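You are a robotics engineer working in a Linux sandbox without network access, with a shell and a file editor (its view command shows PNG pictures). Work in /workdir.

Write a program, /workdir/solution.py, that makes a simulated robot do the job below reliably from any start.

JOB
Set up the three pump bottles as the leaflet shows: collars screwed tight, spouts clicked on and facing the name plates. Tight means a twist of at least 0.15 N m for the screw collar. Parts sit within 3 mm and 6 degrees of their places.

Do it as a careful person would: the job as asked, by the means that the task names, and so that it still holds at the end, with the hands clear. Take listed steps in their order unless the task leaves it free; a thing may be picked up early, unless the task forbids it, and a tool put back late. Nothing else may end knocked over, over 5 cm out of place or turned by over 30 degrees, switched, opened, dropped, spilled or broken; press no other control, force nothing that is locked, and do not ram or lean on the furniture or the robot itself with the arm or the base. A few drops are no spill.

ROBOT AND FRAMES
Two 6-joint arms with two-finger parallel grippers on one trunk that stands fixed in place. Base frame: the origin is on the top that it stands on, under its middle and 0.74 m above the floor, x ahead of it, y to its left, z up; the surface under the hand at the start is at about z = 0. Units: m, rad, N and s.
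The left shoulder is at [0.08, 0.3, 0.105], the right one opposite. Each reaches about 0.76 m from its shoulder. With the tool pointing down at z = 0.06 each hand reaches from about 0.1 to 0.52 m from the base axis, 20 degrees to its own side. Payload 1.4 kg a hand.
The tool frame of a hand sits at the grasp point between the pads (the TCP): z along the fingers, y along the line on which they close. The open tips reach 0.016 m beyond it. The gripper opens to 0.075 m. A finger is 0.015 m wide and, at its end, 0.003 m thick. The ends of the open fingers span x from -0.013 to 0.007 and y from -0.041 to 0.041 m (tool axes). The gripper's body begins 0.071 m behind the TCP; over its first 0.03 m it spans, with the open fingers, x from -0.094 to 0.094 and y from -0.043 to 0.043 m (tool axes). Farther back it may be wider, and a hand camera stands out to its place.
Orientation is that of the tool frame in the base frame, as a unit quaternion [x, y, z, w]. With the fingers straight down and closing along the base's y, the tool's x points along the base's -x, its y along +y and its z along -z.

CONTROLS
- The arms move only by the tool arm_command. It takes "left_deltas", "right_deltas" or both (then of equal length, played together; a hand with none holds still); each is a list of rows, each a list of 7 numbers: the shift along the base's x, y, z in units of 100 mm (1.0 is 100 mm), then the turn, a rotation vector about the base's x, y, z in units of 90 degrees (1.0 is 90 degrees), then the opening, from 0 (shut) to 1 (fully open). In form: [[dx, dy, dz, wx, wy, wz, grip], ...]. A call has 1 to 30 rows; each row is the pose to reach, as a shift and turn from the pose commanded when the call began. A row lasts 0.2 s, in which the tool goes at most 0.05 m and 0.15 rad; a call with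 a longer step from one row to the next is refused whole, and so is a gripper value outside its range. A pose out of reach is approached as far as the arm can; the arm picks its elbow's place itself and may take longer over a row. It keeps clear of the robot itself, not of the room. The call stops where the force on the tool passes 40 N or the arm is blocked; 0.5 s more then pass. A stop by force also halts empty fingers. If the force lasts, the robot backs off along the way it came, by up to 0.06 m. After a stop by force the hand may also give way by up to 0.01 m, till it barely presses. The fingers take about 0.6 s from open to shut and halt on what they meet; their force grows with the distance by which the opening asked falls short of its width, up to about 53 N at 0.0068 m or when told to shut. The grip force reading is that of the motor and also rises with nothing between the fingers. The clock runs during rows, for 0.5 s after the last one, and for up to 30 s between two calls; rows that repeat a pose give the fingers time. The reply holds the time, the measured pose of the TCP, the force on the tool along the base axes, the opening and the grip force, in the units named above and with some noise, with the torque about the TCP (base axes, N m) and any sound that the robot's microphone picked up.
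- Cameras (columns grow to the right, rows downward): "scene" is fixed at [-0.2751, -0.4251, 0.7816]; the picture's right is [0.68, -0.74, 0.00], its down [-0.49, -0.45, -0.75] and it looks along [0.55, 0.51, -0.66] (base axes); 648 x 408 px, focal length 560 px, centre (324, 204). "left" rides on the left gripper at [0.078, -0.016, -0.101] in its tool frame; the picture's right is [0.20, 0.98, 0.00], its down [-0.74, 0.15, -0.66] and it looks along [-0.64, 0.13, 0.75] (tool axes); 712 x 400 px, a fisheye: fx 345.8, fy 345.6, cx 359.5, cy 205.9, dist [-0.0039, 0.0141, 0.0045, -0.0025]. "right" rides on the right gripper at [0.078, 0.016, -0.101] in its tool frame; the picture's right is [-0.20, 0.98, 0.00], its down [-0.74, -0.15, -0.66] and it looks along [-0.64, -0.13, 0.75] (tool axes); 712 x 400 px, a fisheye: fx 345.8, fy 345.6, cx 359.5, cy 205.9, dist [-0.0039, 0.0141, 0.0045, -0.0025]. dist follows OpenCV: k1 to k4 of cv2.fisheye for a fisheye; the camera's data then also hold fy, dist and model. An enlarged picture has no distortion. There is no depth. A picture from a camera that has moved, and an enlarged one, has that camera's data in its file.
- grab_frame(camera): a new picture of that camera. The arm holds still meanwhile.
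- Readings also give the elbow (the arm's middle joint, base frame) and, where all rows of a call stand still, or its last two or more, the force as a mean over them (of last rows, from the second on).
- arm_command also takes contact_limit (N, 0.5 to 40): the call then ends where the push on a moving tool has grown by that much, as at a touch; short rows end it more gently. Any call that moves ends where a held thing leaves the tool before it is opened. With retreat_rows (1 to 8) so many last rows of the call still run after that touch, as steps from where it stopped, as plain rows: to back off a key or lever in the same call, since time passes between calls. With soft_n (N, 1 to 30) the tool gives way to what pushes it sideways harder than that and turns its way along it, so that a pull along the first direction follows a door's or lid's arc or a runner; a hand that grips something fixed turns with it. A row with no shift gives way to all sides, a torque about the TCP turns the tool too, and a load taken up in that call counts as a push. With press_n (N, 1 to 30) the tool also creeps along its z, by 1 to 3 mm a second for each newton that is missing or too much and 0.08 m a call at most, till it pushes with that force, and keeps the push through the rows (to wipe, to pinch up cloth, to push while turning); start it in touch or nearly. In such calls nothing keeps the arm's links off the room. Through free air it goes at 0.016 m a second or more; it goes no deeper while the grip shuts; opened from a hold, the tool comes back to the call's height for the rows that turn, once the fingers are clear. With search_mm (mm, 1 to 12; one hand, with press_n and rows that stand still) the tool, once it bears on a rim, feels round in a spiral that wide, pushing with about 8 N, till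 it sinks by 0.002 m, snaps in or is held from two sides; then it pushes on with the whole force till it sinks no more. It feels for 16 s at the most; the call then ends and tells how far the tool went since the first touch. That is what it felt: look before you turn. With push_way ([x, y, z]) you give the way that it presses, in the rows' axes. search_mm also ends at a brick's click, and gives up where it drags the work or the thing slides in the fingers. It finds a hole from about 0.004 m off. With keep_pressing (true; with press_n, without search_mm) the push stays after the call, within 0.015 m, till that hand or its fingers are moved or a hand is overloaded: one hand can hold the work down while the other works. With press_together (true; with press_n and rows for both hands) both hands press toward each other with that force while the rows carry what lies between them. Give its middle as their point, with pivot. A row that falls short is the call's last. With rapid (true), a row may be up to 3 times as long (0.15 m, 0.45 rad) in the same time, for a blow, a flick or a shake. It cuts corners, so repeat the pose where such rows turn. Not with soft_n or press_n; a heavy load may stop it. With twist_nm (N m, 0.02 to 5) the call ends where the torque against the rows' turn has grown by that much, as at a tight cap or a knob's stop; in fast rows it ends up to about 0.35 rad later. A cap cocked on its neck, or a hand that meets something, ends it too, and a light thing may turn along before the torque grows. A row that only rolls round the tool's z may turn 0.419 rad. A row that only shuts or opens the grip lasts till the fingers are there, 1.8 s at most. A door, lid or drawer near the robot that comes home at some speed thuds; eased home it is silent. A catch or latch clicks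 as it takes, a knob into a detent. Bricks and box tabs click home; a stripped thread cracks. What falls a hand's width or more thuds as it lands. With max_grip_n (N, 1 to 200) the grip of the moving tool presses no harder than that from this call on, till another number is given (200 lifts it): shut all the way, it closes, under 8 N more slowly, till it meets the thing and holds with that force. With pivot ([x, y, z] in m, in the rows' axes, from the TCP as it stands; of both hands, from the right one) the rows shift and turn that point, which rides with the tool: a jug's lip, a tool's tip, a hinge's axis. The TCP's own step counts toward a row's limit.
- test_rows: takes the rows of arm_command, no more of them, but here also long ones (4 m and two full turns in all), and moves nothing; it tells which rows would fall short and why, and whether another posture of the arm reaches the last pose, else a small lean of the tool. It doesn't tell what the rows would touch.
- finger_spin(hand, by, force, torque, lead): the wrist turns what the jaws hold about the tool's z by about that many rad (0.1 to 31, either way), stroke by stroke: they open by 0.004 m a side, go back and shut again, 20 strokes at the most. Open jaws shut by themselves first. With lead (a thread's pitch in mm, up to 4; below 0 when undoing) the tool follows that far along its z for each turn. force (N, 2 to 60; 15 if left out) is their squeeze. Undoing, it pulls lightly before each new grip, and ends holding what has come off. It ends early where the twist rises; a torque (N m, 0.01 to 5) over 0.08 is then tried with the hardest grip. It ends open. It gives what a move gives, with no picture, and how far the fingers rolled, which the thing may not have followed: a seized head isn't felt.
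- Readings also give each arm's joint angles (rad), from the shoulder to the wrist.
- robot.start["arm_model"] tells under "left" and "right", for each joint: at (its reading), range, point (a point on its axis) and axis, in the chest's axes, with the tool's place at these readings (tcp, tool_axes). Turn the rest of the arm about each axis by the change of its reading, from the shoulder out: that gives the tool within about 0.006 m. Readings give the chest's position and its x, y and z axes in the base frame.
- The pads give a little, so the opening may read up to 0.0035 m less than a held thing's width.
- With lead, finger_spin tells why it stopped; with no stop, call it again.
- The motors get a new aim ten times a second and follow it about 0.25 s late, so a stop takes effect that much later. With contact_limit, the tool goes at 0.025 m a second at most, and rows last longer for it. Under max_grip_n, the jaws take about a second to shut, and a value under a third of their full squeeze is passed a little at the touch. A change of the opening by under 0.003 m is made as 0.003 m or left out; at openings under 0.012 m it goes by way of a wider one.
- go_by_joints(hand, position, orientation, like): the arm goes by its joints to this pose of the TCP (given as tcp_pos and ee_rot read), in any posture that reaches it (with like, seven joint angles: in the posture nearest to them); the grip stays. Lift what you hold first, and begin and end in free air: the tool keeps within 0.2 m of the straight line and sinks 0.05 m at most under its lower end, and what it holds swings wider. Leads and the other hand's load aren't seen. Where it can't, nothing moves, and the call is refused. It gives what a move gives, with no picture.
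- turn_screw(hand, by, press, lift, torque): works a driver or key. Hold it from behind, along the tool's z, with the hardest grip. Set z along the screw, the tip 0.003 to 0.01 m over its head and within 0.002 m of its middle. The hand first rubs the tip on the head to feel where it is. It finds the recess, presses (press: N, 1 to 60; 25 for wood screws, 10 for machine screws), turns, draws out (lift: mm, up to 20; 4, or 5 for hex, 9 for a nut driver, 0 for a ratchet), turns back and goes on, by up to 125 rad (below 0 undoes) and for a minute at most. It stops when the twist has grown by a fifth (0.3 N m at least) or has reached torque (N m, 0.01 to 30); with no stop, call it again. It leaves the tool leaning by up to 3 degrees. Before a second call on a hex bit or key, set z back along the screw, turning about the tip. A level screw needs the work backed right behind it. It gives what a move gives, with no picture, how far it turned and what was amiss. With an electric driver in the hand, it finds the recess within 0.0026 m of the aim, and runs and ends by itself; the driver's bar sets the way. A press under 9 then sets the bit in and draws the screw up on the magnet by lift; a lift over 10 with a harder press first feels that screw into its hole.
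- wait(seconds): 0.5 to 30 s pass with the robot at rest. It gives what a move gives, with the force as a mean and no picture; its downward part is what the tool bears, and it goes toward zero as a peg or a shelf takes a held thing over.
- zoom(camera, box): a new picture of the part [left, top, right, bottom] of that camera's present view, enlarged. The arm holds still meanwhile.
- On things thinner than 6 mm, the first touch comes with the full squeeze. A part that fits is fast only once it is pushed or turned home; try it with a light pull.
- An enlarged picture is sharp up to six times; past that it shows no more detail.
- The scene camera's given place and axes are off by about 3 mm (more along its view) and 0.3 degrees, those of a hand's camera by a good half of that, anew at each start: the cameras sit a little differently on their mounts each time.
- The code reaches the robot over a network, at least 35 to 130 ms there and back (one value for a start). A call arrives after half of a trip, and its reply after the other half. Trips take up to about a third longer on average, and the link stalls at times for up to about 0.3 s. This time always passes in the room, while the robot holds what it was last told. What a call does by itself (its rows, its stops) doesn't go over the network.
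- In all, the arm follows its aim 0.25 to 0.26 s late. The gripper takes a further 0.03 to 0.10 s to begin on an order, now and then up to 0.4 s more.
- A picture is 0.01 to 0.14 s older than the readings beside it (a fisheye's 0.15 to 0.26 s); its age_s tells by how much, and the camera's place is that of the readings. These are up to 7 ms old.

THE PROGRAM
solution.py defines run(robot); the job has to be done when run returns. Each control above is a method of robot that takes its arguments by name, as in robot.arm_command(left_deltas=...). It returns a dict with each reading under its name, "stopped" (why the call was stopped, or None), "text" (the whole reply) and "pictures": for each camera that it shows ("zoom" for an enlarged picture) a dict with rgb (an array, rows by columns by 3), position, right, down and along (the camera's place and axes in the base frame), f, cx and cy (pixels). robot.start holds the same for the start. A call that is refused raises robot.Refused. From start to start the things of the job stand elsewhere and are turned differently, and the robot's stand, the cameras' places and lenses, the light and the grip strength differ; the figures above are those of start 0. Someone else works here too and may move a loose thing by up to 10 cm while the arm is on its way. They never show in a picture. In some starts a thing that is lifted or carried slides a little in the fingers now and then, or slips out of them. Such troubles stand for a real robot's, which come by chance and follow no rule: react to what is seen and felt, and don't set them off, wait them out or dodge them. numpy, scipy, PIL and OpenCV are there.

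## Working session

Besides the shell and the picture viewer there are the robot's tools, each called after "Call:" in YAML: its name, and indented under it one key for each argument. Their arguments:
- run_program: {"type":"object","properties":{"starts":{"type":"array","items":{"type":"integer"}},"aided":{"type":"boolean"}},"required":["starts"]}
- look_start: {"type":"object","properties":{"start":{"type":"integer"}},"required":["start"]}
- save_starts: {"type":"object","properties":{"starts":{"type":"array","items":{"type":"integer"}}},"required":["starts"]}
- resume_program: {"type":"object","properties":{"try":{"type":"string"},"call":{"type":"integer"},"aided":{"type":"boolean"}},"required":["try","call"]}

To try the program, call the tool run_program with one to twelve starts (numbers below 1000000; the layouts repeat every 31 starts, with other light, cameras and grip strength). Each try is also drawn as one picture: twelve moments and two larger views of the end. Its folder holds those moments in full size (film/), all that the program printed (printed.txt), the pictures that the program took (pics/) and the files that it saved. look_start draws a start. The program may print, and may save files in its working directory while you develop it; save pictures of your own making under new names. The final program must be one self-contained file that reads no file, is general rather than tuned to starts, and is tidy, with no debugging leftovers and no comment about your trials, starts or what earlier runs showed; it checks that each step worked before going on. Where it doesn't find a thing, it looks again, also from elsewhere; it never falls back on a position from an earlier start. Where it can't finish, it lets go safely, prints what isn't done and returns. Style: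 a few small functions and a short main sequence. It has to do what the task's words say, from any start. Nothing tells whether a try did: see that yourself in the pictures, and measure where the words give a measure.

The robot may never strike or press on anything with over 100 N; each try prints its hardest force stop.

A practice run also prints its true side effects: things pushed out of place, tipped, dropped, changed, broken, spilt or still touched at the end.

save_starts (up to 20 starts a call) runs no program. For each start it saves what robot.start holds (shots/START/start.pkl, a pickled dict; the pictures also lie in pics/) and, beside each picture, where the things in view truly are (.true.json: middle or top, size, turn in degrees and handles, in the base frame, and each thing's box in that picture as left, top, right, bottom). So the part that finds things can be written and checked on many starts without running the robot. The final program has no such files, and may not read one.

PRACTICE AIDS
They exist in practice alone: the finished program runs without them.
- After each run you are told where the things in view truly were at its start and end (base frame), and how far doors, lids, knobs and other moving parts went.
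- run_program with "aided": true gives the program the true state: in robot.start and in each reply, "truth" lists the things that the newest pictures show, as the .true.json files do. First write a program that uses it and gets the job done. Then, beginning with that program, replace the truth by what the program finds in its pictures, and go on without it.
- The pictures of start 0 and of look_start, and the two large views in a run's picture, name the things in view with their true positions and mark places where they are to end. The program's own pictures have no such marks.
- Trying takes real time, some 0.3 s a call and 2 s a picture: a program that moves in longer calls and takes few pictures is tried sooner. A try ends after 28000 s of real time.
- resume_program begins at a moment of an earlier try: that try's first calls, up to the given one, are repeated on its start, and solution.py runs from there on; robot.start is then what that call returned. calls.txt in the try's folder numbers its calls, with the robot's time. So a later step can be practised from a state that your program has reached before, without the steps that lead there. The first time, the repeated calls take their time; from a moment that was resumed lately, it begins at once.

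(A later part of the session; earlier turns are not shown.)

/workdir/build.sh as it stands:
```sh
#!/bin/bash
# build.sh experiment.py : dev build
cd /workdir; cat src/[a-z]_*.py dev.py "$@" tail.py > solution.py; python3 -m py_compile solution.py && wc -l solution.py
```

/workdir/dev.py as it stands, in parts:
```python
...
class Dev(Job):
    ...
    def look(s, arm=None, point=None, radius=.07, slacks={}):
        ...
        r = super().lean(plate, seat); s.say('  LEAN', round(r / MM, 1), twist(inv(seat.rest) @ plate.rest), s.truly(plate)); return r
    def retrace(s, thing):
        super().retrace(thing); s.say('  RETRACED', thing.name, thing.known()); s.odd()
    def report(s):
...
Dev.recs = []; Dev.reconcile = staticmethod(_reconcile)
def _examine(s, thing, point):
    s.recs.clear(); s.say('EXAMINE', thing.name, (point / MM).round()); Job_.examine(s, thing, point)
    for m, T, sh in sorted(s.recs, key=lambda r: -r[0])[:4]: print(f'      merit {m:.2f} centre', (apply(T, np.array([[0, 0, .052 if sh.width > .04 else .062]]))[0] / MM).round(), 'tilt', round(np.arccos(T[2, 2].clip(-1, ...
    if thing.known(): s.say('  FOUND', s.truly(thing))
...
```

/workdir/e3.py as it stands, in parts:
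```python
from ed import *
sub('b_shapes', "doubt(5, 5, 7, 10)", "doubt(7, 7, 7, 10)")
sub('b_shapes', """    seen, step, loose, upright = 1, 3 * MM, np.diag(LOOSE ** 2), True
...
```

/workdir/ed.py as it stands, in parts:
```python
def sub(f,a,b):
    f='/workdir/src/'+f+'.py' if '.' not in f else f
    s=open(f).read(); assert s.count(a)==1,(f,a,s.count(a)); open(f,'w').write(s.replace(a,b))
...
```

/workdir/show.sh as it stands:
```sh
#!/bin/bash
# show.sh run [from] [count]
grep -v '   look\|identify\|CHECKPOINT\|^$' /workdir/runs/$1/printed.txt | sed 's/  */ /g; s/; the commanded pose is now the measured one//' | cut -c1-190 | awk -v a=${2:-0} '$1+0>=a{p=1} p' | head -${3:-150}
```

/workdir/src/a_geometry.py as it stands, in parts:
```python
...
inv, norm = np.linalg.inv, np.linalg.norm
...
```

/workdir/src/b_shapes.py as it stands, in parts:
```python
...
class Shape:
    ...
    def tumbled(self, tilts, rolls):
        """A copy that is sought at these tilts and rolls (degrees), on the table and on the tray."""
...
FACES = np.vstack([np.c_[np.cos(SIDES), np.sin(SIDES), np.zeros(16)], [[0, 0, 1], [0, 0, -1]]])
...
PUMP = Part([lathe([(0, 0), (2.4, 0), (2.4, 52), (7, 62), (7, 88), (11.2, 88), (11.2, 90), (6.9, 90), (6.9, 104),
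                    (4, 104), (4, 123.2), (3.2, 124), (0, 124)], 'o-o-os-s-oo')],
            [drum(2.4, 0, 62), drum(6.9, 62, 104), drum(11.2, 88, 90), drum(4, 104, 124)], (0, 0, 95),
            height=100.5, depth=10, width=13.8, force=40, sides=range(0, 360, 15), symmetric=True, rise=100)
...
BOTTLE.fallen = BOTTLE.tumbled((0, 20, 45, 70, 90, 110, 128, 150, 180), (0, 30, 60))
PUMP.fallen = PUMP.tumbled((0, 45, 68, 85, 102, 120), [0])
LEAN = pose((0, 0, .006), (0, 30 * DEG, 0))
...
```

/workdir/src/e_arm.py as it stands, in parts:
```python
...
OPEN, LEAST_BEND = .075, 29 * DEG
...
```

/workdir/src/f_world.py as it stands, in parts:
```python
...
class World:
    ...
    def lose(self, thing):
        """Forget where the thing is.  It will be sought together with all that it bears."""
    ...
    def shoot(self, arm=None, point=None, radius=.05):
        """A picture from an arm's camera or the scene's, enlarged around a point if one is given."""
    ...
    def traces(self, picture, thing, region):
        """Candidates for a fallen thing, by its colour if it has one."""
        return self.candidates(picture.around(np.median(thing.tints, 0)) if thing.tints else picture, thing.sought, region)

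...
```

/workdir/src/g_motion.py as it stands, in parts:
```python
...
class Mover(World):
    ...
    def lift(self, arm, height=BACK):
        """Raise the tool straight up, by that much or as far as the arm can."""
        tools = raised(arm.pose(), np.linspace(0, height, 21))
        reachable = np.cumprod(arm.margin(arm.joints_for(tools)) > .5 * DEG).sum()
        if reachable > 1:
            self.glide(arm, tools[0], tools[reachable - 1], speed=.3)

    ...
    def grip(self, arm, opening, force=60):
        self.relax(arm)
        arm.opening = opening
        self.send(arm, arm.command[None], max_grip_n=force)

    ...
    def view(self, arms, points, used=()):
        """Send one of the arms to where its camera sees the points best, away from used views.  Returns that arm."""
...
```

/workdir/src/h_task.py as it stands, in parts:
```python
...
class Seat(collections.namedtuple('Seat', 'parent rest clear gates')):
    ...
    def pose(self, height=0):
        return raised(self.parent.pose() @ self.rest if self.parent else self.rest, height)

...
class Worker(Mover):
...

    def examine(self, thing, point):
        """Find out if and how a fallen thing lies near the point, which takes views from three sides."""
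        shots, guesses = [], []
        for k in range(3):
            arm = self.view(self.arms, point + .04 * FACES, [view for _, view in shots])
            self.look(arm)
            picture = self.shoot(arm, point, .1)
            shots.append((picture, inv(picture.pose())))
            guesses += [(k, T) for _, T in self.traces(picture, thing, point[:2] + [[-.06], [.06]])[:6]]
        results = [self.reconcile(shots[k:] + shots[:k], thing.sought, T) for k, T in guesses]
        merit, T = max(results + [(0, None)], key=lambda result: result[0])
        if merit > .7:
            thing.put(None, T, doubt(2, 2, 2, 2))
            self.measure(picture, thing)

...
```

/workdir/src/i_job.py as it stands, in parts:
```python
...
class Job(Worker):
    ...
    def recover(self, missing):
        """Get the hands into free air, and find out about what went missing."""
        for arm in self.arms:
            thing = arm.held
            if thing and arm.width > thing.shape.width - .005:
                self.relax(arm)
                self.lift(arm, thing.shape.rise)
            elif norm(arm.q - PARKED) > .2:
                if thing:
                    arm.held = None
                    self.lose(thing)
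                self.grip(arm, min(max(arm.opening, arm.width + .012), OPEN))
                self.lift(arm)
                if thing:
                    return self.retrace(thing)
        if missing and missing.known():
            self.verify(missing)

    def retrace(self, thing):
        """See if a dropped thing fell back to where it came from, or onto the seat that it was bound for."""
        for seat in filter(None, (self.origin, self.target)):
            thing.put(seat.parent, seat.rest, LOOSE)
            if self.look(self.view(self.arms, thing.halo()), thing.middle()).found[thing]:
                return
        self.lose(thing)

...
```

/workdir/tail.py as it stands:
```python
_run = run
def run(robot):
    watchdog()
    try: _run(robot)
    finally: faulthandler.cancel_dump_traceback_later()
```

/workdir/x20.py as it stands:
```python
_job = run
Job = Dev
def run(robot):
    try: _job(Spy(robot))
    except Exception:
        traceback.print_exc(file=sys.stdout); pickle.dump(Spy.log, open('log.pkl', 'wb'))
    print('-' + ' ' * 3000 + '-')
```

```bash
cd /workdir && for r in 040_start1 040_start14 040_start18 040_start3 040_start11; do echo == $r; ./show.sh $r 0 2000 | awk '/DROPPED pump/{print; } /EXAMINE pump/{e=$0; getline; print e, $0} /FOUND/{print} /ODD.*dip|ODD.*pump [0-9\[]|ODD pump \[/{print} /Trouble|Giving/{print}' | cut -c1-150 | awk '/DROPPED pump/{p=1} p' | uniq | head -32; done
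```

```text
== 040_start1
 247 560.4 DROPPED pump row 7 [345. 77. 234.]
Trouble: the held thing left the tool
 ODD white pump [307. 205. 170.] foot 108 yaw 93 tilt 1 off 66
 ODD white pump [401. 73. 9.] foot -12 yaw -111 tilt 84 off 140
 257 587.8 EXAMINE pump [148. 128. 70.]  merit 0.32 centre [197. 154. 64.] tilt 44 heading 93
 270 642.8 EXAMINE pump [178. -36. 95.]  merit 0.27 centre [213. -33. 73.] tilt 39 heading 77
 283 699.2 EXAMINE pump [233. -9. 68.]  merit 0.32 centre [236. -41. 56.] tilt 46 heading 47
 294 739.4 EXAMINE pump [ 193. -390. 66.]  merit 0.37 centre [ 220. -469. 50.] tilt 62 heading 69
 306 782.8 EXAMINE pump [ 596. -391. 63.]  merit 0.39 centre [ 657. -376. 46.] tilt 115 heading 26
 317 823.3 EXAMINE pump [448. 118. 93.]  merit 0.51 centre [402. 75. 7.] tilt 81 heading -21
 330 878.5 EXAMINE pump [305. 61. 22.]  merit 0.38 centre [317. 26. 14.] tilt 122 heading -67
 344 933.5 EXAMINE pump [422. 66. 9.]  merit 0.79 centre [403. 74. 9.] tilt 84 heading -23
 354 964.9 FOUND | TRUE [401. 73. 9.] foot -12 yaw -111 tilt 84 est [433. 61.]
 400 1061.6 DROPPED pump row 9 [352. 44. 230.]
Trouble: the held thing left the tool
 ODD white pump [371. 209. 171.] foot 109 yaw 93 tilt 1 off 64
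 ODD white pump [345. 134. 26.] foot 5 yaw 151 tilt 82 off 98
Trouble: the pump is not where it was
 ODD white pump [345. 134. 26.] foot 5 yaw 151 tilt 82 off 98
 419 1111.5 EXAMINE pump [194. 182. 26.]  merit 0.32 centre [266. 128. 55.] tilt 63 heading 133
 433 1176.9 EXAMINE pump [227. 7. 96.]  merit 0.25 centre [306. -88. 40.] tilt 85 heading 89
 446 1235.1 EXAMINE pump [243. 16. 96.]  merit 0.26 centre [341. 84. 62.] tilt 69 heading -133
 459 1291.5 EXAMINE pump [ 44. -271. 94.]  merit 0.30 centre [ 21. -349. 49.] tilt 52 heading 64
 471 1334.7 EXAMINE pump [220. 159. 40.]  merit 0.32 centre [326. 146. 34.] tilt 74 heading -151
 485 1398.0 EXAMINE pump [229. -89. 71.]  merit 0.22 centre [321. -75. 67.] tilt 49 heading -142
 498 1451.1 EXAMINE pump [ 244. -166. 34.]  merit 0.36 centre [ 300. -129. 32.] tilt 121 heading -42
 510 1496.4 EXAMINE pump [ 513. -324. 13.]  merit 0.34 centre [ 522. -287. 75.] tilt 47 heading -127
 521 1527.9 EXAMINE pump [256. 117. 94.]  merit 0.39 centre [365. 139. 36.] tilt 58 heading -141
 534 1583.7 EXAMINE pump [258. 50. 67.]  merit 0.29 centre [345. 139. 49.] tilt 71 heading -116
 550 1652.2 EXAMINE pump [152. -65. 89.]  merit 0.33 centre [181. -9. 37.] tilt 133 heading -179
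 562 1698.6 EXAMINE pump [474. 116. 66.]  merit 0.24 centre [452. 134. 22.] tilt 55 heading 158
 577 1757.6 EXAMINE pump [469. 112. 64.]  merit 0.26 centre [500. 109. 55.] tilt 67 heading -104
== 040_start14
 280 634.8 DROPPED pump row 4 [351. 212. 236.]
Trouble: the held thing left the tool
 ODD white pump [414. 337. 72.] foot 10 yaw 87 tilt 0 off 11
 ODD white pump [352. 340. 72.] foot 10 yaw 87 tilt 0 off 11
 ODD white pump [290. 343. 170.] foot 108 yaw 87 tilt 1 off 51
 ODD white pump [414. 337. 72.] foot 10 yaw 87 tilt 0 off 11
 ODD white pump [352. 340. 72.] foot 10 yaw 87 tilt 0 off 11
 ODD white pump [348. 199. 9.] foot -13 yaw 73 tilt 84 off 143
 288 648.4 EXAMINE pump [ 285. -218. 107.]  merit 0.26 centre [ 317. -184. 29.] tilt 128 heading 38
 300 696.6 EXAMINE pump [227. 20. 67.]  merit 0.27 centre [209. 8. 75.] tilt 50 heading 100
 313 752.3 EXAMINE pump [426. 12. 76.]  merit 0.22 centre [425. 26. 71.] tilt 45 heading -122
 326 804.8 EXAMINE pump [146. 96. 102.]  merit 0.23 centre [220. 139. 42.] tilt 128 heading 133
 340 869.9 EXAMINE pump [379. -78. 45.]  merit 0.25 centre [ 390. -121. 21.] tilt 110 heading 55
 359 946.8 EXAMINE pump [120. 59. 96.]  merit 0.27 centre [160. 14. 68.] tilt 45 heading 58
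 373 1010.7 EXAMINE pump [169. 90. 100.]  merit 0.22 centre [ 97. 131. 82.] tilt 53 heading -73
 390 1084.5 EXAMINE pump [414. -2. 95.]  merit 0.25 centre [385. -34. 58.] tilt 67 heading 99
 405 1148.6 EXAMINE pump [214. 162. 18.]  merit 0.33 centre [330. 189. 30.] tilt 71 heading -179
 418 1206.3 EXAMINE pump [434. 12. 74.]  merit 0.24 centre [376. 88. 72.] tilt 38 heading -89
Trouble: found no pump
 ODD white pump [414. 337. 72.] foot 10 yaw 87 tilt 0 off 11
 ODD white pump [352. 340. 72.] foot 10 yaw 87 tilt 0 off 11
 ODD white pump [348. 199. 9.] foot -13 yaw 73 tilt 84 off 143
 437 1280.6 EXAMINE pump [ 175. -156. 102.]  merit 0.31 centre [ 214. -160. 73.] tilt 43 heading -100
 451 1342.4 EXAMINE pump [ 193. -101. 56.]  merit 0.29 centre [211. -59. 25.] tilt 119 heading -64
 464 1400.7 EXAMINE pump [236. 49. 94.]  merit 0.26 centre [329. 19. 89.] tilt 2 heading -176
 478 1461.2 EXAMINE pump [ 327. -146. 16.]  merit 0.22 centre [ 286. -124. 80.] tilt 43 heading 169
 491 1517.0 EXAMINE pump [223. 310. 104.]  merit 0.34 centre [319. 268. 45.] tilt 64 heading 168
 503 1560.2 EXAMINE pump [ 254. -195. 96.]  merit 0.25 centre [ 340. -157. 82.] tilt 48 heading -155
 518 1627.4 EXAMINE pump [241. 82. 70.]  merit 0.25 centre [304. 127. 88.] tilt 13 heading -118
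 535 1701.0 EXAMINE pump [ 280. -155. 106.]  merit 0.29 centre [ 300. -133. 44.] tilt 128 heading -72
 549 1763.6 EXAMINE pump [ 268. -115. 74.]  merit 0.28 centre [246. -60. 52.] tilt 129 heading -128
 563 1826.8 EXAMINE pump [402. -87. 14.]  merit 0.24 centre [373. -23. 28.] tilt 119 heading -90
== 040_start18
 224 486.6 DROPPED pump row 4 [370. 157. 226.]
Trouble: the held thing left the tool
 ODD white pump [360. 241. 170.] foot 108 yaw 90 tilt 1 off 66
 ODD white pump [385. 89. 9.] foot -13 yaw -139 tilt 84 off 158
 235 522.5 EXAMINE pump [410. 78. 5.]  merit 0.77 centre [388. 91. 8.] tilt 83 heading -42
 245 551.9 FOUND | TRUE [385. 89. 9.] foot -13 yaw -139 tilt 84 est [412. 69.]
 330 741.8 DROPPED pump row 7 [385. 21. 227.]
Trouble: the held thing left the tool
 ODD white pump [422. 238. 170.] foot 107 yaw 89 tilt 1 off 65
 ODD white pump [405. -8. 9.] foot -13 yaw 5 tilt 84 off 66
 341 774.4 EXAMINE pump [ 150. -102. 95.]  merit 0.27 centre [ 153. -127. 73.] tilt 43 heading 120
 355 833.7 EXAMINE pump [191. 134. 92.]  merit 0.30 centre [138. 82. 40.] tilt 132 heading -29
 366 874.9 EXAMINE pump [ 154. -107. 97.]  merit 0.31 centre [ 207. -152. 42.] tilt 131 heading 81
 378 923.2 EXAMINE pump [ 262. -381. 101.]  merit 0.26 centre [ 242. -457. 47.] tilt 47 heading 67
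 389 962.9 EXAMINE pump [305. 74. 13.]  merit 0.19 centre [339. 100. 42.] tilt 122 heading 42
 403 1016.6 EXAMINE pump [231. 43. 75.]  merit 0.24 centre [186. 132. 84.] tilt 50 heading -94
 415 1061.6 EXAMINE pump [224. 103. 67.]  merit 0.26 centre [166. 116. 53.] tilt 125 heading -114
 428 1113.6 EXAMINE pump [158. 166. 69.]  merit 0.24 centre [142. 196. 47.] tilt 120 heading 65
 444 1181.5 EXAMINE pump [156. 65. 18.]  merit 0.27 centre [155. 27. 73.] tilt 38 heading -100
 457 1236.1 EXAMINE pump [248. 118. 68.]  merit 0.28 centre [249. 35. 39.] tilt 52 heading 68
 470 1288.5 EXAMINE pump [197. 83. 33.]  merit 0.29 centre [165. 84. 27.] tilt 125 heading -120
 485 1357.7 EXAMINE pump [156. 120. 13.]  merit 0.30 centre [162. 85. 26.] tilt 126 heading -111
Trouble: found no pump
 ODD white pump [405. -8. 9.] foot -13 yaw 5 tilt 84 off 66
 500 1415.6 EXAMINE pump [149. -84. 95.]  merit 0.26 centre [ 190. -165. 45.] tilt 137 heading 120
 513 1468.2 EXAMINE pump [ 207. -400. 69.]  merit 0.35 centre [ 271. -382. 110.] tilt 11 heading 2
 527 1517.5 EXAMINE pump [ 208. -108. 70.]  merit 0.23 centre [ 214. -102. 38.] tilt 41 heading 88
 539 1564.3 EXAMINE pump [ 568. -403. 68.]  merit 0.30 centre [ 692. -454. 24.] tilt 66 heading 163
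 550 1603.0 EXAMINE pump [537. 60. 12.]  merit 0.20 centre [500. 58. 49.] tilt 46 heading -151
 563 1643.2 EXAMINE pump [406. -44. 17.]  merit 0.66 centre [407. -6. 9.] tilt 84 heading -91
 575 1684.5 EXAMINE pump [184. -90. 101.]  merit 0.27 centre [ 209. -129. 27.] tilt 38 heading -137
 592 1751.8 EXAMINE pump [408. -36. 7.]  merit 0.39 centre [408. -5. 7.] tilt 82 heading -91
== 040_start3
 257 555.5 DROPPED pump row 4 [372. -50. 260.]
Trouble: the held thing left the tool
 ODD white pump [323. 99. 172.] foot 109 yaw 94 tilt 1 off 62
 ODD white pump [449. -58. 9.] foot -13 yaw -172 tilt 84 off 163
 266 578.9 EXAMINE pump [ 128. -116. 98.]  merit 0.26 centre [ 161. -146. 44.] tilt 49 heading 51
 284 659.3 EXAMINE pump [188. -26. 66.]  merit 0.27 centre [141. -91. 79.] tilt 46 heading 109
 298 715.8 EXAMINE pump [161. -20. 18.]  merit 0.24 centre [173. -38. 48.] tilt 42 heading -45
 311 771.3 EXAMINE pump [98. 64. 75.]  merit 0.28 centre [54. 61. 56.] tilt 66 heading -106
 325 831.0 EXAMINE pump [182. 77. 90.]  merit 0.32 centre [200. 72. 73.] tilt 47 heading 96
 339 887.4 EXAMINE pump [ 364. -525. 106.]  merit 0.23 centre [ 364. -551. 91.] tilt 58 heading 90
 350 926.6 EXAMINE pump [226. -25. 21.]  merit 0.24 centre [ 208. -122. 39.] tilt 49 heading 87
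 367 1004.1 EXAMINE pump [188. 45. 98.]  merit 0.30 centre [252. 92. 80.] tilt 53 heading -91
 380 1059.6 EXAMINE pump [244. 171. 17.]  merit 0.25 centre [306. 172. 77.] tilt 57 heading -157
 399 1134.7 EXAMINE pump [289. -82. 86.]  merit 0.36 centre [ 334. -126. 87.] tilt 7 heading 112
Trouble: found no pump
 ODD white pump [449. -58. 9.] foot -13 yaw -172 tilt 84 off 163
 413 1185.8 EXAMINE pump [ 134. -140. 70.]  merit 0.28 centre [ 150. -168. 38.] tilt 60 heading 93
 429 1260.2 EXAMINE pump [231. 14. 100.]  merit 0.38 centre [285. 15. 29.] tilt 124 heading -37
 445 1331.3 EXAMINE pump [233. -60. 63.]  merit 0.30 centre [326. -44. 92.] tilt 1 heading -149
 458 1386.9 EXAMINE pump [238. 3. 89.]  merit 0.31 centre [358. 18. 51.] tilt 65 heading 143
 474 1451.8 EXAMINE pump [ 126. -112. 74.]  merit 0.29 centre [154. -57. 47.] tilt 48 heading -80
 486 1499.8 EXAMINE pump [296. -11. 93.]  merit 0.29 centre [289. -38. 28.] tilt 126 heading -73
 500 1562.8 EXAMINE pump [227. -88. 72.]  merit 0.28 centre [ 185. -131. 70.] tilt 45 heading 121
 514 1624.0 EXAMINE pump [460. -87. 7.]  merit 0.79 centre [448. -60. 9.] tilt 84 heading -74
 525 1659.8 FOUND | TRUE [449. -58. 9.] foot -13 yaw -172 tilt 84 est [458. -92.]
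 561 1736.8 DROPPED pump row 7 [ 360. -105. 263.]
Trouble: the held thing left the tool
 ODD white pump [385. 104. 169.] foot 107 yaw 95 tilt 1 off 61
 ODD white pump [536. -78. 9.] foot -13 yaw -9 tilt 84 off 204
 571 1759.1 EXAMINE pump [ 542. -299. 96.]  merit 0.33 centre [ 512. -301. 43.] tilt 122 heading -58
 584 1804.5 EXAMINE pump [265. 3. 100.]  merit 0.27 centre [289. 14. 25.] tilt 120 heading -73
 597 1858.8 EXAMINE pump [176. 35. 100.]  merit 0.33 centre [235. 63. 33.] tilt 128 heading 42
== 040_start11
 245 533.3 DROPPED pump row 8 [ 349. -210. 238.]
Trouble: the held thing left the tool
 ODD white pump [339. 106. 172.] foot 109 yaw 104 tilt 1 off 65
 ODD white pump [ 387. -171. 41.] foot 20 yaw -121 tilt 82 off 293
 254 556.7 EXAMINE pump [ 194. -520. 96.]  merit 0.35 centre [ 208. -596. 50.] tilt 53 heading 107
 265 595.8 EXAMINE pump [ 493. -233. 17.]  merit 0.36 centre [ 536. -262. 73.] tilt 41 heading -150
 276 635.4 EXAMINE pump [183. 55. 92.]  merit 0.32 centre [226. 33. 51.] tilt 44 heading 55
 289 688.2 EXAMINE pump [ 221. -524. 99.]  merit 0.33 centre [ 232. -583. 50.] tilt 60 heading 53
 301 729.0 EXAMINE pump [196. 71. 91.]  merit 0.28 centre [327. 58. 56.] tilt 70 heading -164
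 316 793.1 EXAMINE pump [ 181. -311. 10.]  merit 0.28 centre [ 159. -286. 30.] tilt 119 heading -98
 332 856.1 EXAMINE pump [241. -72. 98.]  merit 0.28 centre [316. -77. 80.] tilt 46 heading 109
 347 916.3 EXAMINE pump [ 488. -221. 17.]  merit 0.36 centre [ 532. -293. 76.] tilt 47 heading 136
 358 955.4 EXAMINE pump [189. -35. 95.]  merit 0.29 centre [197. -62. 56.] tilt 38 heading -91
 372 1011.6 EXAMINE pump [171. 39. 66.]  merit 0.28 centre [209. 5. 27.] tilt 126 heading -90
 385 1064.6 EXAMINE pump [241. -98. 70.]  merit 0.35 centre [302. -75. 109.] tilt 14 heading -5
 398 1119.3 EXAMINE pump [246. 63. 74.]  merit 0.34 centre [334. 22. 47.] tilt 56 heading -179
 412 1182.4 EXAMINE pump [191. 45. 101.]  merit 0.25 centre [218. 23. 42.] tilt 120 heading -106
Trouble: found no pump
 ODD white pump [ 387. -171. 41.] foot 20 yaw -121 tilt 82 off 294
 425 1230.8 EXAMINE pump [ 150. -258. 107.]  merit 0.31 centre [ 159. -288. 36.] tilt 128 heading -107
 438 1283.6 EXAMINE pump [ 495. -236. 22.]  merit 0.33 centre [ 524. -212. 78.] tilt 51 heading 155
 449 1322.2 EXAMINE pump [147. -46. 87.]  merit 0.39 centre [216. 9. 44.] tilt 135 heading -102
 462 1376.8 EXAMINE pump [ 217. -139. 65.]  merit 0.38 centre [ 352. -178. 48.] tilt 60 heading -172
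 475 1427.1 EXAMINE pump [221. -99. 89.]  merit 0.28 centre [181. -49. 45.] tilt 44 heading -155
 488 1481.2 EXAMINE pump [205. 71. 79.]  merit 0.29 centre [291. 86. 90.] tilt 3 heading -29
 501 1535.1 EXAMINE pump [ 357. -356. 59.]  merit 0.31 centre [ 439. -283. 63.] tilt 66 heading -147
 512 1574.5 EXAMINE pump [ 261. -127. 97.]  merit 0.70 centre [ 389. -171. 41.] tilt 81 heading -168
 523 1613.0 FOUND | TRUE [ 387. -171. 41.] foot 20 yaw -121 tilt 82 est [ 357. -179.]
Trouble: the pump is out of reach
 ODD white pump [ 387. -171. 41.] foot 20 yaw -121 tilt 82 off 31
Trouble: the pump is out of reach
 ODD white pump [ 387. -171. 41.] foot 20 yaw -121 tilt 82 off 31
```

```bash
cd /workdir && cat ed.py && cp -r src old/src_040 && python3 - <<'E'
from ed import *
sub('b_shapes', "PUMP.fallen = PUMP.tumbled((0, 45, 68, 85, 102, 120), [0])", "PUMP.fallen = PUMP.tumbled((68, 84, 100), [0])")
sub('h_task', '''    def examine(self, thing, point):
        """Find out if and how a fallen thing lies near the point, which takes views from three sides."""
        shots, guesses = [], []
        for k in range(3):
            arm = self.view(self.arms, point + .04 * FACES, [view for _, view in shots])
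            self.look(arm)
            picture = self.shoot(arm, point, .1)
            shots.append((picture, inv(picture.pose())))
            guesses += [(k, T) for _, T in self.traces(picture, thing, point[:2] + [[-.06], [.06]])[:6]]
''', '''    def examine(self, thing, point, reach=.06):
        """Find out if and how a fallen thing lies near the point, which takes views from three sides."""
        shots, guesses = [], []
        for k in range(3):
            arm = self.view(self.arms, point + (reach - .02) * FACES, [view for _, view in shots])
            self.look(arm)
            picture = self.shoot(arm, point, reach + .04)
            shots.append((picture, inv(picture.pose())))
            guesses += [(k, T) for _, T in self.traces(picture, thing, point[:2] + [[-reach], [reach]])[:6]]
''')
sub('h_task', "        if merit > .7:\n", "        if merit > (.7 if thing.tints else .6):\n")
sub('i_job', '''                if thing:
                    arm.held = None
                    self.lose(thing)
                self.grip(arm, min(max(arm.opening, arm.width + .012), OPEN))
                self.lift(arm)
                if thing:
                    return self.retrace(thing)
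''', '''                if thing:
                    arm.held = None
                    self.lose(thing)
                self.grip(arm, min(max(arm.opening, arm.width + .012), OPEN))
                self.lift(arm)
                if thing:
                    return self.retrace(thing, np.r_[arm.pose()[:2, 3], .02])
''')
sub('i_job', '''    def retrace(self, thing):
        """See if a dropped thing fell back to where it came from, or onto the seat that it was bound for."""
''', '''    def retrace(self, thing, below):
        """See if a dropped thing fell back to where it came from, onto the seat that it was bound for, or below."""
''')
sub('i_job', '''                return
        self.lose(thing)

    def verify''', '''                return
        self.lose(thing)
        if not thing.sought.upright:
            self.examine(thing, below, .12)

    def verify''')
E
sed -i 's/    def retrace(s, thing):/    def retrace(s, thing, below):/; s/super().retrace(thing); s.say/super().retrace(thing, below); s.say/; s/^def _examine(s, thing, point):/def _examine(s, thing, point, *a):/; s/Job_.examine(s, thing, point)/Job_.examine(s, thing, point, *a)/' dev.py; ./build.sh x23.py; cat x22.py; for r in 040_start1 040_start14 040_start18 040_start3 040_start11 040_start5; do ls runs/$r | grep ck_ | tr '\n' ' '; grep -m1 'DROPPED pump' runs/$r/printed.txt; done
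```

```text
def sub(f,a,b):
    f='/workdir/src/'+f+'.py' if '.' not in f else f
    s=open(f).read(); assert s.count(a)==1,(f,a,s.count(a)); open(f,'w').write(s.replace(a,b))
def between(f,a,b,new):
    f='/workdir/src/'+f+'.py' if '.' not in f else f
    s=open(f).read(); assert s.count(a)==1,(f,a,s.count(a)); i=s.index(a); j=s.index(b,i+1) if b else len(s); open(f,'w').write(s[:i]+new+s[j:])
1804 solution.py
# resume right after a recorded drop
CASES = {'035_start0': (36, 48, 0), '035_start7': (22, 31, 2), '035_start14': (81, 92, 1)}
def run(robot):
    for RUN, (ck, n, col) in CASES.items():
        log = {e[0]: e for e in pickle.load(open(f'/workdir/runs/{RUN}/log.pkl', 'rb'))}
        if norm(np.array(log[n][3]['left_tcp_pos'] + log[n][3]['right_tcp_pos']) - (list(robot.start['left_tcp_pos']) + list(robot.start['right_tcp_pos']))) < .01: break
    w = Dev.load(robot, f'/workdir/runs/{RUN}/ck_{ck}.pkl', n); print(RUN)
    try:
        w.take_in(dict(robot.start, text=''))
        arm = w.arms['right_deltas' in log[n][2]]; other = w.arms[arm is w.arms[0]]
        arm.command, arm.adrift, arm.opening = arm.q, True, 0
        if norm(other.q - PARKED) < .2: other.command = PARKED
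        arm.held = w.by_colour(w.bottles)[col]; arm.held.attach(arm, doubt(1))
        w.recover(None)
        for _ in w.open_pairs(w.bottles)[:1]: w.insist(w.install, w.bottles)
        w.insist(w.withdraw); w.finish()
    except Exception:
        traceback.print_exc(file=sys.stdout)
    pickle.dump(Spy.log, open('log.pkl', 'wb'))
    print('-' + ' ' * 3000 + '-')
ck_146.pkl ck_233.pkl ck_388.pkl ck_44.pkl ck_66.pkl ck_702.pkl  247  560.4 DROPPED pump row 7 [345.  77. 234.]
ck_154.pkl ck_266.pkl ck_30.pkl ck_73.pkl ck_887.pkl  280  634.8 DROPPED pump row 4 [351. 212. 236.]
ck_108.pkl ck_212.pkl ck_25.pkl ck_318.pkl ck_48.pkl  224  486.6 DROPPED pump row 4 [370. 157. 226.]
ck_155.pkl ck_246.pkl ck_45.pkl ck_552.pkl ck_646.pkl ck_72.pkl  257  555.5 DROPPED pump row 4 [372. -50. 260.]
ck_147.pkl ck_233.pkl ck_37.pkl ck_535.pkl ck_62.pkl  245  533.3 DROPPED pump row 8 [ 349. -210.  238.]
ck_111.pkl ck_161.pkl ck_23.pkl ck_284.pkl ck_51.pkl  173  365.3 DROPPED pump row 3 [369.  59. 228.]
```

```bash
cd /workdir && ./build.sh x20.py
```

```text
1778 solution.py
```

Call:
run_program:
  starts: [31,32,33,34,35,36,39,40,41,42,45,49]
  aided: true

```text
start 31: the program ran to its end; ended at 1363 s after 741 calls; force stops 0; side effects: none; picture: runs/041_start31/film.png
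truly, at the start (base frame, m): blue square bottle middle [0.226, 0.111, 0.052], turned 122.0 degrees; white pump middle [0.383, 0.303, 0.072], turned 75.0 degrees; blue name plate middle [0.305, 0.249, 0.024], turned -105.0 degrees; cream square bottle middle [0.247, -0.179, 0.052], turned -118.0 degrees; white pump middle [0.323, 0.319, 0.072], turned 75.0 degrees; cream name plate middle [0.245, 0.265, 0.024], turned -105.0 degrees; red square bottle middle [0.455, -0.064, 0.052], turned -16.0 degrees; white pump middle [0.264, 0.336, 0.072], turned 76.0 degrees; red name plate middle [0.365, 0.234, 0.024], turned -105.0 degrees; screw collar middle [0.171, 0.042, 0.008], turned 179.0 degrees; pump spout middle [0.474, 0.039, 0.011], turned 159.0 degrees; screw collar middle [0.557, 0.34, 0.008], turned -139.0 degrees; pump spout middle [0.22, -0.024, 0.011], turned 119.0 degrees; screw collar middle [0.054, 0.17, 0.008], turned -4.0 degrees; pump spout middle [0.349, -0.209, 0.011], turned 90.0 degrees; drying rack middle [0.312, 0.278, 0.049], turned 75.0 degrees
truly, at the end (base frame, m): blue square bottle middle [0.354, 0.135, 0.06], turned -2.0 degrees; white pump middle [0.354, -0.015, 0.086], turned 57.0 degrees; blue name plate middle [0.303, 0.136, 0.038], turned -90.0 degrees; cream square bottle middle [0.354, 0.06, 0.06], turned -92.0 degrees; white pump middle [0.354, 0.06, 0.086], turned 60.0 degrees; cream name plate middle [0.303, 0.06, 0.038], turned -90.0 degrees; red square bottle middle [0.354, -0.015, 0.06], turned -2.0 degrees; white pump middle [0.354, 0.135, 0.086], turned 29.0 degrees; red name plate middle [0.303, -0.016, 0.038], turned -91.0 degrees; screw collar middle [0.354, 0.135, 0.109], turned -140.0 degrees; pump spout middle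 [0.34, 0.06, 0.149], turned -91.0 degrees; screw collar middle [0.354, 0.06, 0.109], turned 76.0 degrees; pump spout middle [0.339, 0.135, 0.149], turned -91.0 degrees; screw collar middle [0.354, -0.015, 0.109], turned 153.0 degrees; pump spout middle [0.34, -0.014, 0.149], turned -92.0 degrees; large hair roller middle [0.235, 0.545, 0.031], turned 90.0 degrees
                                                                                                                                                                                                                                                                                                                                                                                                                                                                                                                                                                                                                                                                                                                                                                                                                                                                                                                                                                                                                                                                                                                                                                                                                                                                                                                                                                                                                                                                                                                                                                                                                                                                                                                                                                                                                                                                                                                                                                                                                                                                                                                 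                                                                                                                                                                                                                                                                                                                                                                                                                                                                                 -

start 32: the program ran to its end; ended at 1252 s after 668 calls; force stops 0; side effects: none; picture: runs/041_start32/film.png
truly, at the start (base frame, m): blue square bottle middle [0.356, -0.273, 0.052], turned -65.0 degrees; white pump middle [0.434, 0.213, 0.072], turned 93.0 degrees; blue name plate middle [0.376, 0.137, 0.024], turned -87.0 degrees; cream square bottle middle [0.454, -0.113, 0.052], turned -112.0 degrees; white pump middle [0.372, 0.209, 0.072], turned 93.0 degrees; cream name plate middle [0.314, 0.134, 0.024], turned -87.0 degrees; red square bottle middle [0.092, 0.069, 0.052], turned 59.0 degrees; white pump middle [0.31, 0.205, 0.072], turned 93.0 degrees; red name plate middle [0.438, 0.141, 0.024], turned -87.0 degrees; screw collar middle [0.203, 0.203, 0.008], turned 89.0 degrees; pump spout middle [0.198, 0.068, 0.011], turned 45.0 degrees; screw collar middle [0.208, -0.101, 0.008], turned -85.0 degrees; pump spout middle [0.282, -0.218, 0.011], turned 24.0 degrees; screw collar middle [0.506, 0.224, 0.008], turned -135.0 degrees; pump spout middle [0.159, -0.021, 0.011], turned -133.0 degrees; medium hair roller middle [0.363, 0.311, 0.031], turned 90.0 degrees
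truly, at the end (base frame, m): blue square bottle middle [0.354, 0.035, 0.06], turned -2.0 degrees; white pump middle [0.354, -0.115, 0.086], turned 16.0 degrees; blue name plate middle [0.303, 0.034, 0.038], turned -90.0 degrees; cream square bottle middle [0.354, -0.04, 0.06], turned -92.0 degrees; cream name plate middle [0.303, -0.04, 0.038], turned -90.0 degrees; red square bottle middle [0.354, -0.115, 0.06], turned -92.0 degrees; white pump middle [0.354, 0.035, 0.086], turned 77.0 degrees; red name plate middle [0.303, -0.115, 0.038], turned -91.0 degrees; screw collar middle [0.354, 0.035, 0.109], turned 35.0 degrees; pump spout middle [0.34, 0.035, 0.149], turned -90.0 degrees; screw collar middle [0.354, -0.115, 0.109], turned -143.0 degrees; screw collar middle [0.354, -0.04, 0.109], turned 119.0 degrees; pump spout middle [0.339, -0.115, 0.149], turned -90.0 degrees; toy duck middle [0.21, -0.52, 0.021], turned -60.0 degrees; large hair roller middle [0.235, 0.445, 0.031], turned 90.0 degrees; orange bath cup middle [0.125, -0.525, 0.017], turned 90.0 degrees
                                                                                                                                                                                                                                                                                                                                                                                                                                                                                                                                                                                                                                                                                                                                                                                                                                                                                                                                                                                                                                                                                                                                                                                                                                                                                                                                                           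                                                                                                                                                                                                                                                                                                                                                                                                                                                                                                                                                                                                                                                                                                                                                                                                                                                                                                                                                                                                                                                                                                                                                                                                                                       -

start 33: the program ran to its end; ended at 1275 s after 708 calls; force stops 0; side effects: none; picture: runs/041_start33/film.png
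truly, at the start (base frame, m): blue square bottle middle [0.101, -0.109, 0.052], turned -127.0 degrees; white pump middle [0.468, 0.215, 0.072], turned 91.0 degrees; blue name plate middle [0.407, 0.142, 0.024], turned -89.0 degrees; cream square bottle middle [0.457, -0.285, 0.052], turned -145.0 degrees; white pump middle [0.406, 0.214, 0.072], turned 91.0 degrees; cream name plate middle [0.345, 0.141, 0.024], turned -89.0 degrees; red square bottle middle [0.326, -0.197, 0.052], turned -2.0 degrees; white pump middle [0.344, 0.213, 0.072], turned 91.0 degrees; red name plate middle [0.469, 0.143, 0.024], turned -89.0 degrees; screw collar middle [0.171, -0.062, 0.008], turned 71.0 degrees; pump spout middle [0.185, 0.169, 0.011], turned 122.0 degrees; screw collar middle [0.465, 0.062, 0.008], turned 137.0 degrees; pump spout middle [0.486, -0.014, 0.011], turned 165.0 degrees; screw collar middle [0.269, 0.132, 0.008], turned 31.0 degrees; pump spout middle [0.496, -0.101, 0.011], turned -46.0 degrees; medium hair roller middle [0.363, 0.311, 0.031], turned 90.0 degrees
truly, at the end (base frame, m): blue square bottle middle [0.354, 0.035, 0.06], turned -92.0 degrees; white pump middle [0.354, -0.115, 0.086], turned 107.0 degrees; blue name plate middle [0.303, 0.035, 0.038], turned -91.0 degrees; cream square bottle middle [0.354, -0.04, 0.06], turned -92.0 degrees; white pump middle [0.354, -0.04, 0.086], turned 56.0 degrees; cream name plate middle [0.304, -0.04, 0.038], turned -90.0 degrees; red square bottle middle [0.354, -0.115, 0.06], turned -2.0 degrees; white pump middle [0.354, 0.035, 0.086], turned 77.0 degrees; red name plate middle [0.303, -0.115, 0.038], turned -90.0 degrees; screw collar middle [0.354, -0.115, 0.109], turned 39.0 degrees;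 pump spout middle [0.34, 0.035, 0.149], turned -89.0 degrees; screw collar middle [0.354, -0.04, 0.109], turned 112.0 degrees; pump spout middle [0.339, -0.041, 0.149], turned -89.0 degrees; screw collar middle [0.354, 0.035, 0.109], turned 20.0 degrees; pump spout middle [0.339, -0.115, 0.149], turned -90.0 degrees; large hair roller middle [0.235, 0.445, 0.031], turned 90.0 degrees
                                                                                                                                                                                                                                                                                                                                                                                                                                                                                                                                                                                                                                                                                                                                                                                                                                                                                                                                                                                                                                                                                                                                                                                                                                                                                                                                                                                                                                                                                                                                                                                                                                                                                                                                                                                                                                                                                                                                                                                                                                                                                            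                                                                                                                                                                                                                                                                                                                                                                                                                                                                                                      -

start 34: the program ran to its end; ended at 1326 s after 708 calls; force stops 0; side effects: none; picture: runs/041_start34/film.png
truly, at the start (base frame, m): blue square bottle middle [0.403, -0.308, 0.052], turned -173.0 degrees; white pump middle [0.447, 0.108, 0.072], turned 95.0 degrees; blue name plate middle [0.391, 0.031, 0.024], turned -85.0 degrees; cream square bottle middle [0.448, -0.205, 0.052], turned 34.0 degrees; white pump middle [0.385, 0.103, 0.072], turned 95.0 degrees; cream name plate middle [0.329, 0.026, 0.024], turned -85.0 degrees; red square bottle middle [0.263, -0.406, 0.052], turned 90.0 degrees; white pump middle [0.323, 0.098, 0.072], turned 95.0 degrees; red name plate middle [0.453, 0.037, 0.024], turned -85.0 degrees; screw collar middle [0.226, -0.006, 0.008], turned 1.0 degrees; pump spout middle [0.079, 0.128, 0.011], turned -174.0 degrees; screw collar middle [0.253, 0.084, 0.008], turned 37.0 degrees; pump spout middle [0.21, -0.183, 0.011], turned -170.0 degrees; screw collar middle [0.158, -0.006, 0.008], turned 158.0 degrees; pump spout middle [0.15, -0.189, 0.011], turned 13.0 degrees; small hair roller middle [0.363, 0.278, 0.031], turned 90.0 degrees
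truly, at the end (base frame, m): blue square bottle middle [0.363, -0.067, 0.06], turned -162.0 degrees; white pump middle [0.363, -0.067, 0.086], turned 99.0 degrees; blue name plate middle [0.316, -0.084, 0.038], turned -68.0 degrees; cream square bottle middle [0.389, -0.137, 0.06], turned 18.0 degrees; white pump middle [0.389, -0.138, 0.086], turned 46.0 degrees; cream name plate middle [0.34, -0.154, 0.038], turned -70.0 degrees; red square bottle middle [0.415, -0.209, 0.06], turned 20.0 degrees; white pump middle [0.415, -0.208, 0.086], turned 93.0 degrees; red name plate middle [0.362, -0.228, 0.036], turned -67.0 degrees; screw collar middle [0.389, -0.137, 0.109], turned -49.0 degrees; pump spout middle [0.349, -0.072, 0.149], turned -70.0 degrees; screw collar middle [0.363, -0.067, 0.109], turned 36.0 degrees; pump spout middle [0.375, -0.143, 0.149], turned -70.0 degrees; screw collar middle [0.415, -0.209, 0.109], turned 98.0 degrees; pump spout middle [0.402, -0.213, 0.149], turned -69.0 degrees; toy duck middle [0.21, -0.62, 0.021], turned -60.0 degrees
                                                                                                                                                                                                                                                                                                                                                                                                                                                                                                                                                                                                                                                                                                                                                                                                                                                                                                                                                                                                                                                                                                                                                                                                                                                                                                                                                               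                                                                                                                                                                                                                                                                                                                                                                                                                                                                                                                                                                                                                                                                                                                                                                                                                                                                                                                                                                                                                                                                                                                                                                                                                                   -

start 35: the program ran to its end; ended at 1316 s after 706 calls; force stops 0; side effects: none; picture: runs/041_start35/film.png
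truly, at the start (base frame, m): blue square bottle middle [0.229, -0.178, 0.052], turned -55.0 degrees; white pump middle [0.433, 0.229, 0.072], turned 82.0 degrees; blue name plate middle [0.362, 0.166, 0.024], turned -98.0 degrees; cream square bottle middle [0.312, -0.345, 0.052], turned 10.0 degrees; white pump middle [0.372, 0.238, 0.072], turned 82.0 degrees; cream name plate middle [0.3, 0.175, 0.024], turned -98.0 degrees; red square bottle middle [0.133, -0.018, 0.052], turned -89.0 degrees; white pump middle [0.312, 0.246, 0.072], turned 82.0 degrees; red name plate middle [0.423, 0.157, 0.024], turned -98.0 degrees; screw collar middle [0.12, 0.166, 0.008], turned 175.0 degrees; pump spout middle [0.414, -0.207, 0.011], turned 160.0 degrees; screw collar middle [0.157, -0.092, 0.008], turned 72.0 degrees; pump spout middle [0.472, -0.13, 0.011], turned 120.0 degrees; screw collar middle [0.47, 0.027, 0.008], turned -13.0 degrees; pump spout middle [0.237, -0.096, 0.011], turned 29.0 degrees; medium hair roller middle [0.363, 0.311, 0.031], turned 90.0 degrees
truly, at the end (base frame, m): blue square bottle middle [0.354, 0.035, 0.06], turned -2.0 degrees; white pump middle [0.354, -0.115, 0.086], turned 54.0 degrees; blue name plate middle [0.303, 0.035, 0.038], turned -90.0 degrees; cream square bottle middle [0.354, -0.04, 0.06], turned 178.0 degrees; white pump middle [0.354, -0.04, 0.086], turned 44.0 degrees; cream name plate middle [0.303, -0.041, 0.038], turned -91.0 degrees; red square bottle middle [0.354, -0.115, 0.06], turned -92.0 degrees; white pump middle [0.354, 0.035, 0.086], turned -5.0 degrees; red name plate middle [0.303, -0.114, 0.038], turned -92.0 degrees; screw collar middle [0.354, 0.035, 0.109], turned 36.0 degrees; pump spout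 middle [0.339, -0.039, 0.149], turned -92.0 degrees; screw collar middle [0.354, -0.115, 0.109], turned 21.0 degrees; pump spout middle [0.34, 0.035, 0.149], turned -91.0 degrees; screw collar middle [0.354, -0.04, 0.109], turned -65.0 degrees; pump spout middle [0.339, -0.115, 0.149], turned -91.0 degrees; large hair roller middle [0.235, 0.445, 0.031], turned 90.0 degrees
                                                                                                                                                                                                                                                                                                                                                                                                                                                                                                                                                                                                                                                                                                                                                                                                                                                                                                                                                                                                                                                                                                                                                                                                                                                                                                                                                                                                                                                                                                                                                                                                                                                                                                                                                                                                                                                                                                                                                                                                                                                                                                      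                                                                                                                                                                                                                                                                                                                                                                                                                                                                                            -

start 36: the program ran to its end; ended at 1221 s after 662 calls; force stops 0; side effects: none; picture: runs/041_start36/film.png
truly, at the start (base frame, m): blue square bottle middle [0.164, -0.251, 0.052], turned 66.0 degrees; white pump middle [0.471, 0.145, 0.072], turned 85.0 degrees; blue name plate middle [0.402, 0.079, 0.024], turned -95.0 degrees; cream square bottle middle [0.468, -0.083, 0.052], turned -117.0 degrees; white pump middle [0.409, 0.151, 0.072], turned 85.0 degrees; cream name plate middle [0.341, 0.085, 0.024], turned -95.0 degrees; red square bottle middle [0.458, -0.218, 0.052], turned -107.0 degrees; white pump middle [0.347, 0.156, 0.072], turned 85.0 degrees; red name plate middle [0.464, 0.073, 0.024], turned -95.0 degrees; screw collar middle [0.155, -0.021, 0.008], turned -62.0 degrees; pump spout middle [0.245, -0.084, 0.011], turned -158.0 degrees; screw collar middle [0.19, 0.13, 0.008], turned 48.0 degrees; pump spout middle [0.421, -0.352, 0.011], turned -46.0 degrees; screw collar middle [0.224, -0.009, 0.008], turned 136.0 degrees; pump spout middle [0.169, -0.129, 0.011], turned 113.0 degrees; small hair roller middle [0.363, 0.278, 0.031], turned 90.0 degrees
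truly, at the end (base frame, m): blue square bottle middle [0.354, -0.066, 0.06], turned 89.0 degrees; white pump middle [0.354, -0.215, 0.086], turned 60.0 degrees; blue name plate middle [0.303, -0.065, 0.038], turned -91.0 degrees; cream square bottle middle [0.354, -0.14, 0.06], turned -92.0 degrees; white pump middle [0.354, -0.14, 0.086], turned 29.0 degrees; cream name plate middle [0.303, -0.139, 0.038], turned -89.0 degrees; red square bottle middle [0.354, -0.215, 0.06], turned 178.0 degrees; white pump middle [0.354, -0.065, 0.086], turned 26.0 degrees; red name plate middle [0.303, -0.214, 0.038], turned -90.0 degrees; screw collar middle [0.354, -0.215, 0.109], turned -102.0 degrees; pump spout middle [0.34, -0.215, 0.149], turned -92.0 degrees; screw collar middle [0.354, -0.066, 0.109], turned 11.0 degrees; pump spout middle [0.339, -0.14, 0.149], turned -90.0 degrees; screw collar middle [0.354, -0.14, 0.109], turned 114.0 degrees; pump spout middle [0.34, -0.065, 0.149], turned -91.0 degrees; toy duck middle [0.21, -0.62, 0.021], turned -60.0 degrees
                                                                                                                                                                                                                                                                                                                                                                                                                                                                                                                                                                                                                                                                                                                                                                                                                                                                                                                                                                                                                                                                                                                                                                                                                                                                                                                                                                  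                                                                                                                                                                                                                                                                                                                                                                                                                                                                                                                                                                                                                                                                                                                                                                                                                                                                                                                                                                                                                                                                                                                                                                                                                                -

start 39: the program ran to its end; ended at 1436 s after 794 calls; force stops 0; side effects: none; picture: runs/041_start39/film.png
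truly, at the start (base frame, m): blue square bottle middle [0.171, -0.176, 0.052], turned 4.0 degrees; white pump middle [0.478, 0.316, 0.072], turned 96.0 degrees; blue name plate middle [0.424, 0.238, 0.024], turned -84.0 degrees; cream square bottle middle [0.434, 0.08, 0.052], turned -106.0 degrees; white pump middle [0.416, 0.309, 0.072], turned 96.0 degrees; cream name plate middle [0.362, 0.232, 0.024], turned -84.0 degrees; red square bottle middle [0.232, -0.049, 0.052], turned 76.0 degrees; white pump middle [0.355, 0.303, 0.072], turned 96.0 degrees; red name plate middle [0.485, 0.244, 0.024], turned -84.0 degrees; screw collar middle [0.176, 0.057, 0.008], turned 144.0 degrees; pump spout middle [0.401, -0.095, 0.011], turned -87.0 degrees; screw collar middle [0.276, 0.251, 0.008], turned 3.0 degrees; pump spout middle [0.24, 0.061, 0.011], turned 150.0 degrees; screw collar middle [0.175, 0.19, 0.008], turned -22.0 degrees; pump spout middle [0.258, -0.164, 0.011], turned 104.0 degrees; drying rack middle [0.421, 0.267, 0.049], turned 96.0 degrees
truly, at the end (base frame, m): blue square bottle middle [0.354, 0.135, 0.06], turned -2.0 degrees; white pump middle [0.355, -0.015, 0.086], turned 46.0 degrees; blue name plate middle [0.303, 0.136, 0.038], turned -91.0 degrees; cream square bottle middle [0.354, 0.06, 0.06], turned 178.0 degrees; white pump middle [0.354, 0.06, 0.086], turned 86.0 degrees; cream name plate middle [0.303, 0.061, 0.038], turned -91.0 degrees; red square bottle middle [0.355, -0.015, 0.06], turned 90.0 degrees; white pump middle [0.354, 0.135, 0.086], turned 70.0 degrees; red name plate middle [0.303, -0.016, 0.038], turned -91.0 degrees; screw collar middle [0.355, -0.015, 0.109], turned -166.0 degrees; pump spout middle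 [0.341, -0.015, 0.149], turned -92.0 degrees; screw collar middle [0.354, 0.06, 0.109], turned -89.0 degrees; pump spout middle [0.339, 0.134, 0.149], turned -89.0 degrees; screw collar middle [0.354, 0.135, 0.109], turned 48.0 degrees; pump spout middle [0.34, 0.06, 0.149], turned -90.0 degrees; large hair roller middle [0.235, 0.545, 0.031], turned 90.0 degrees
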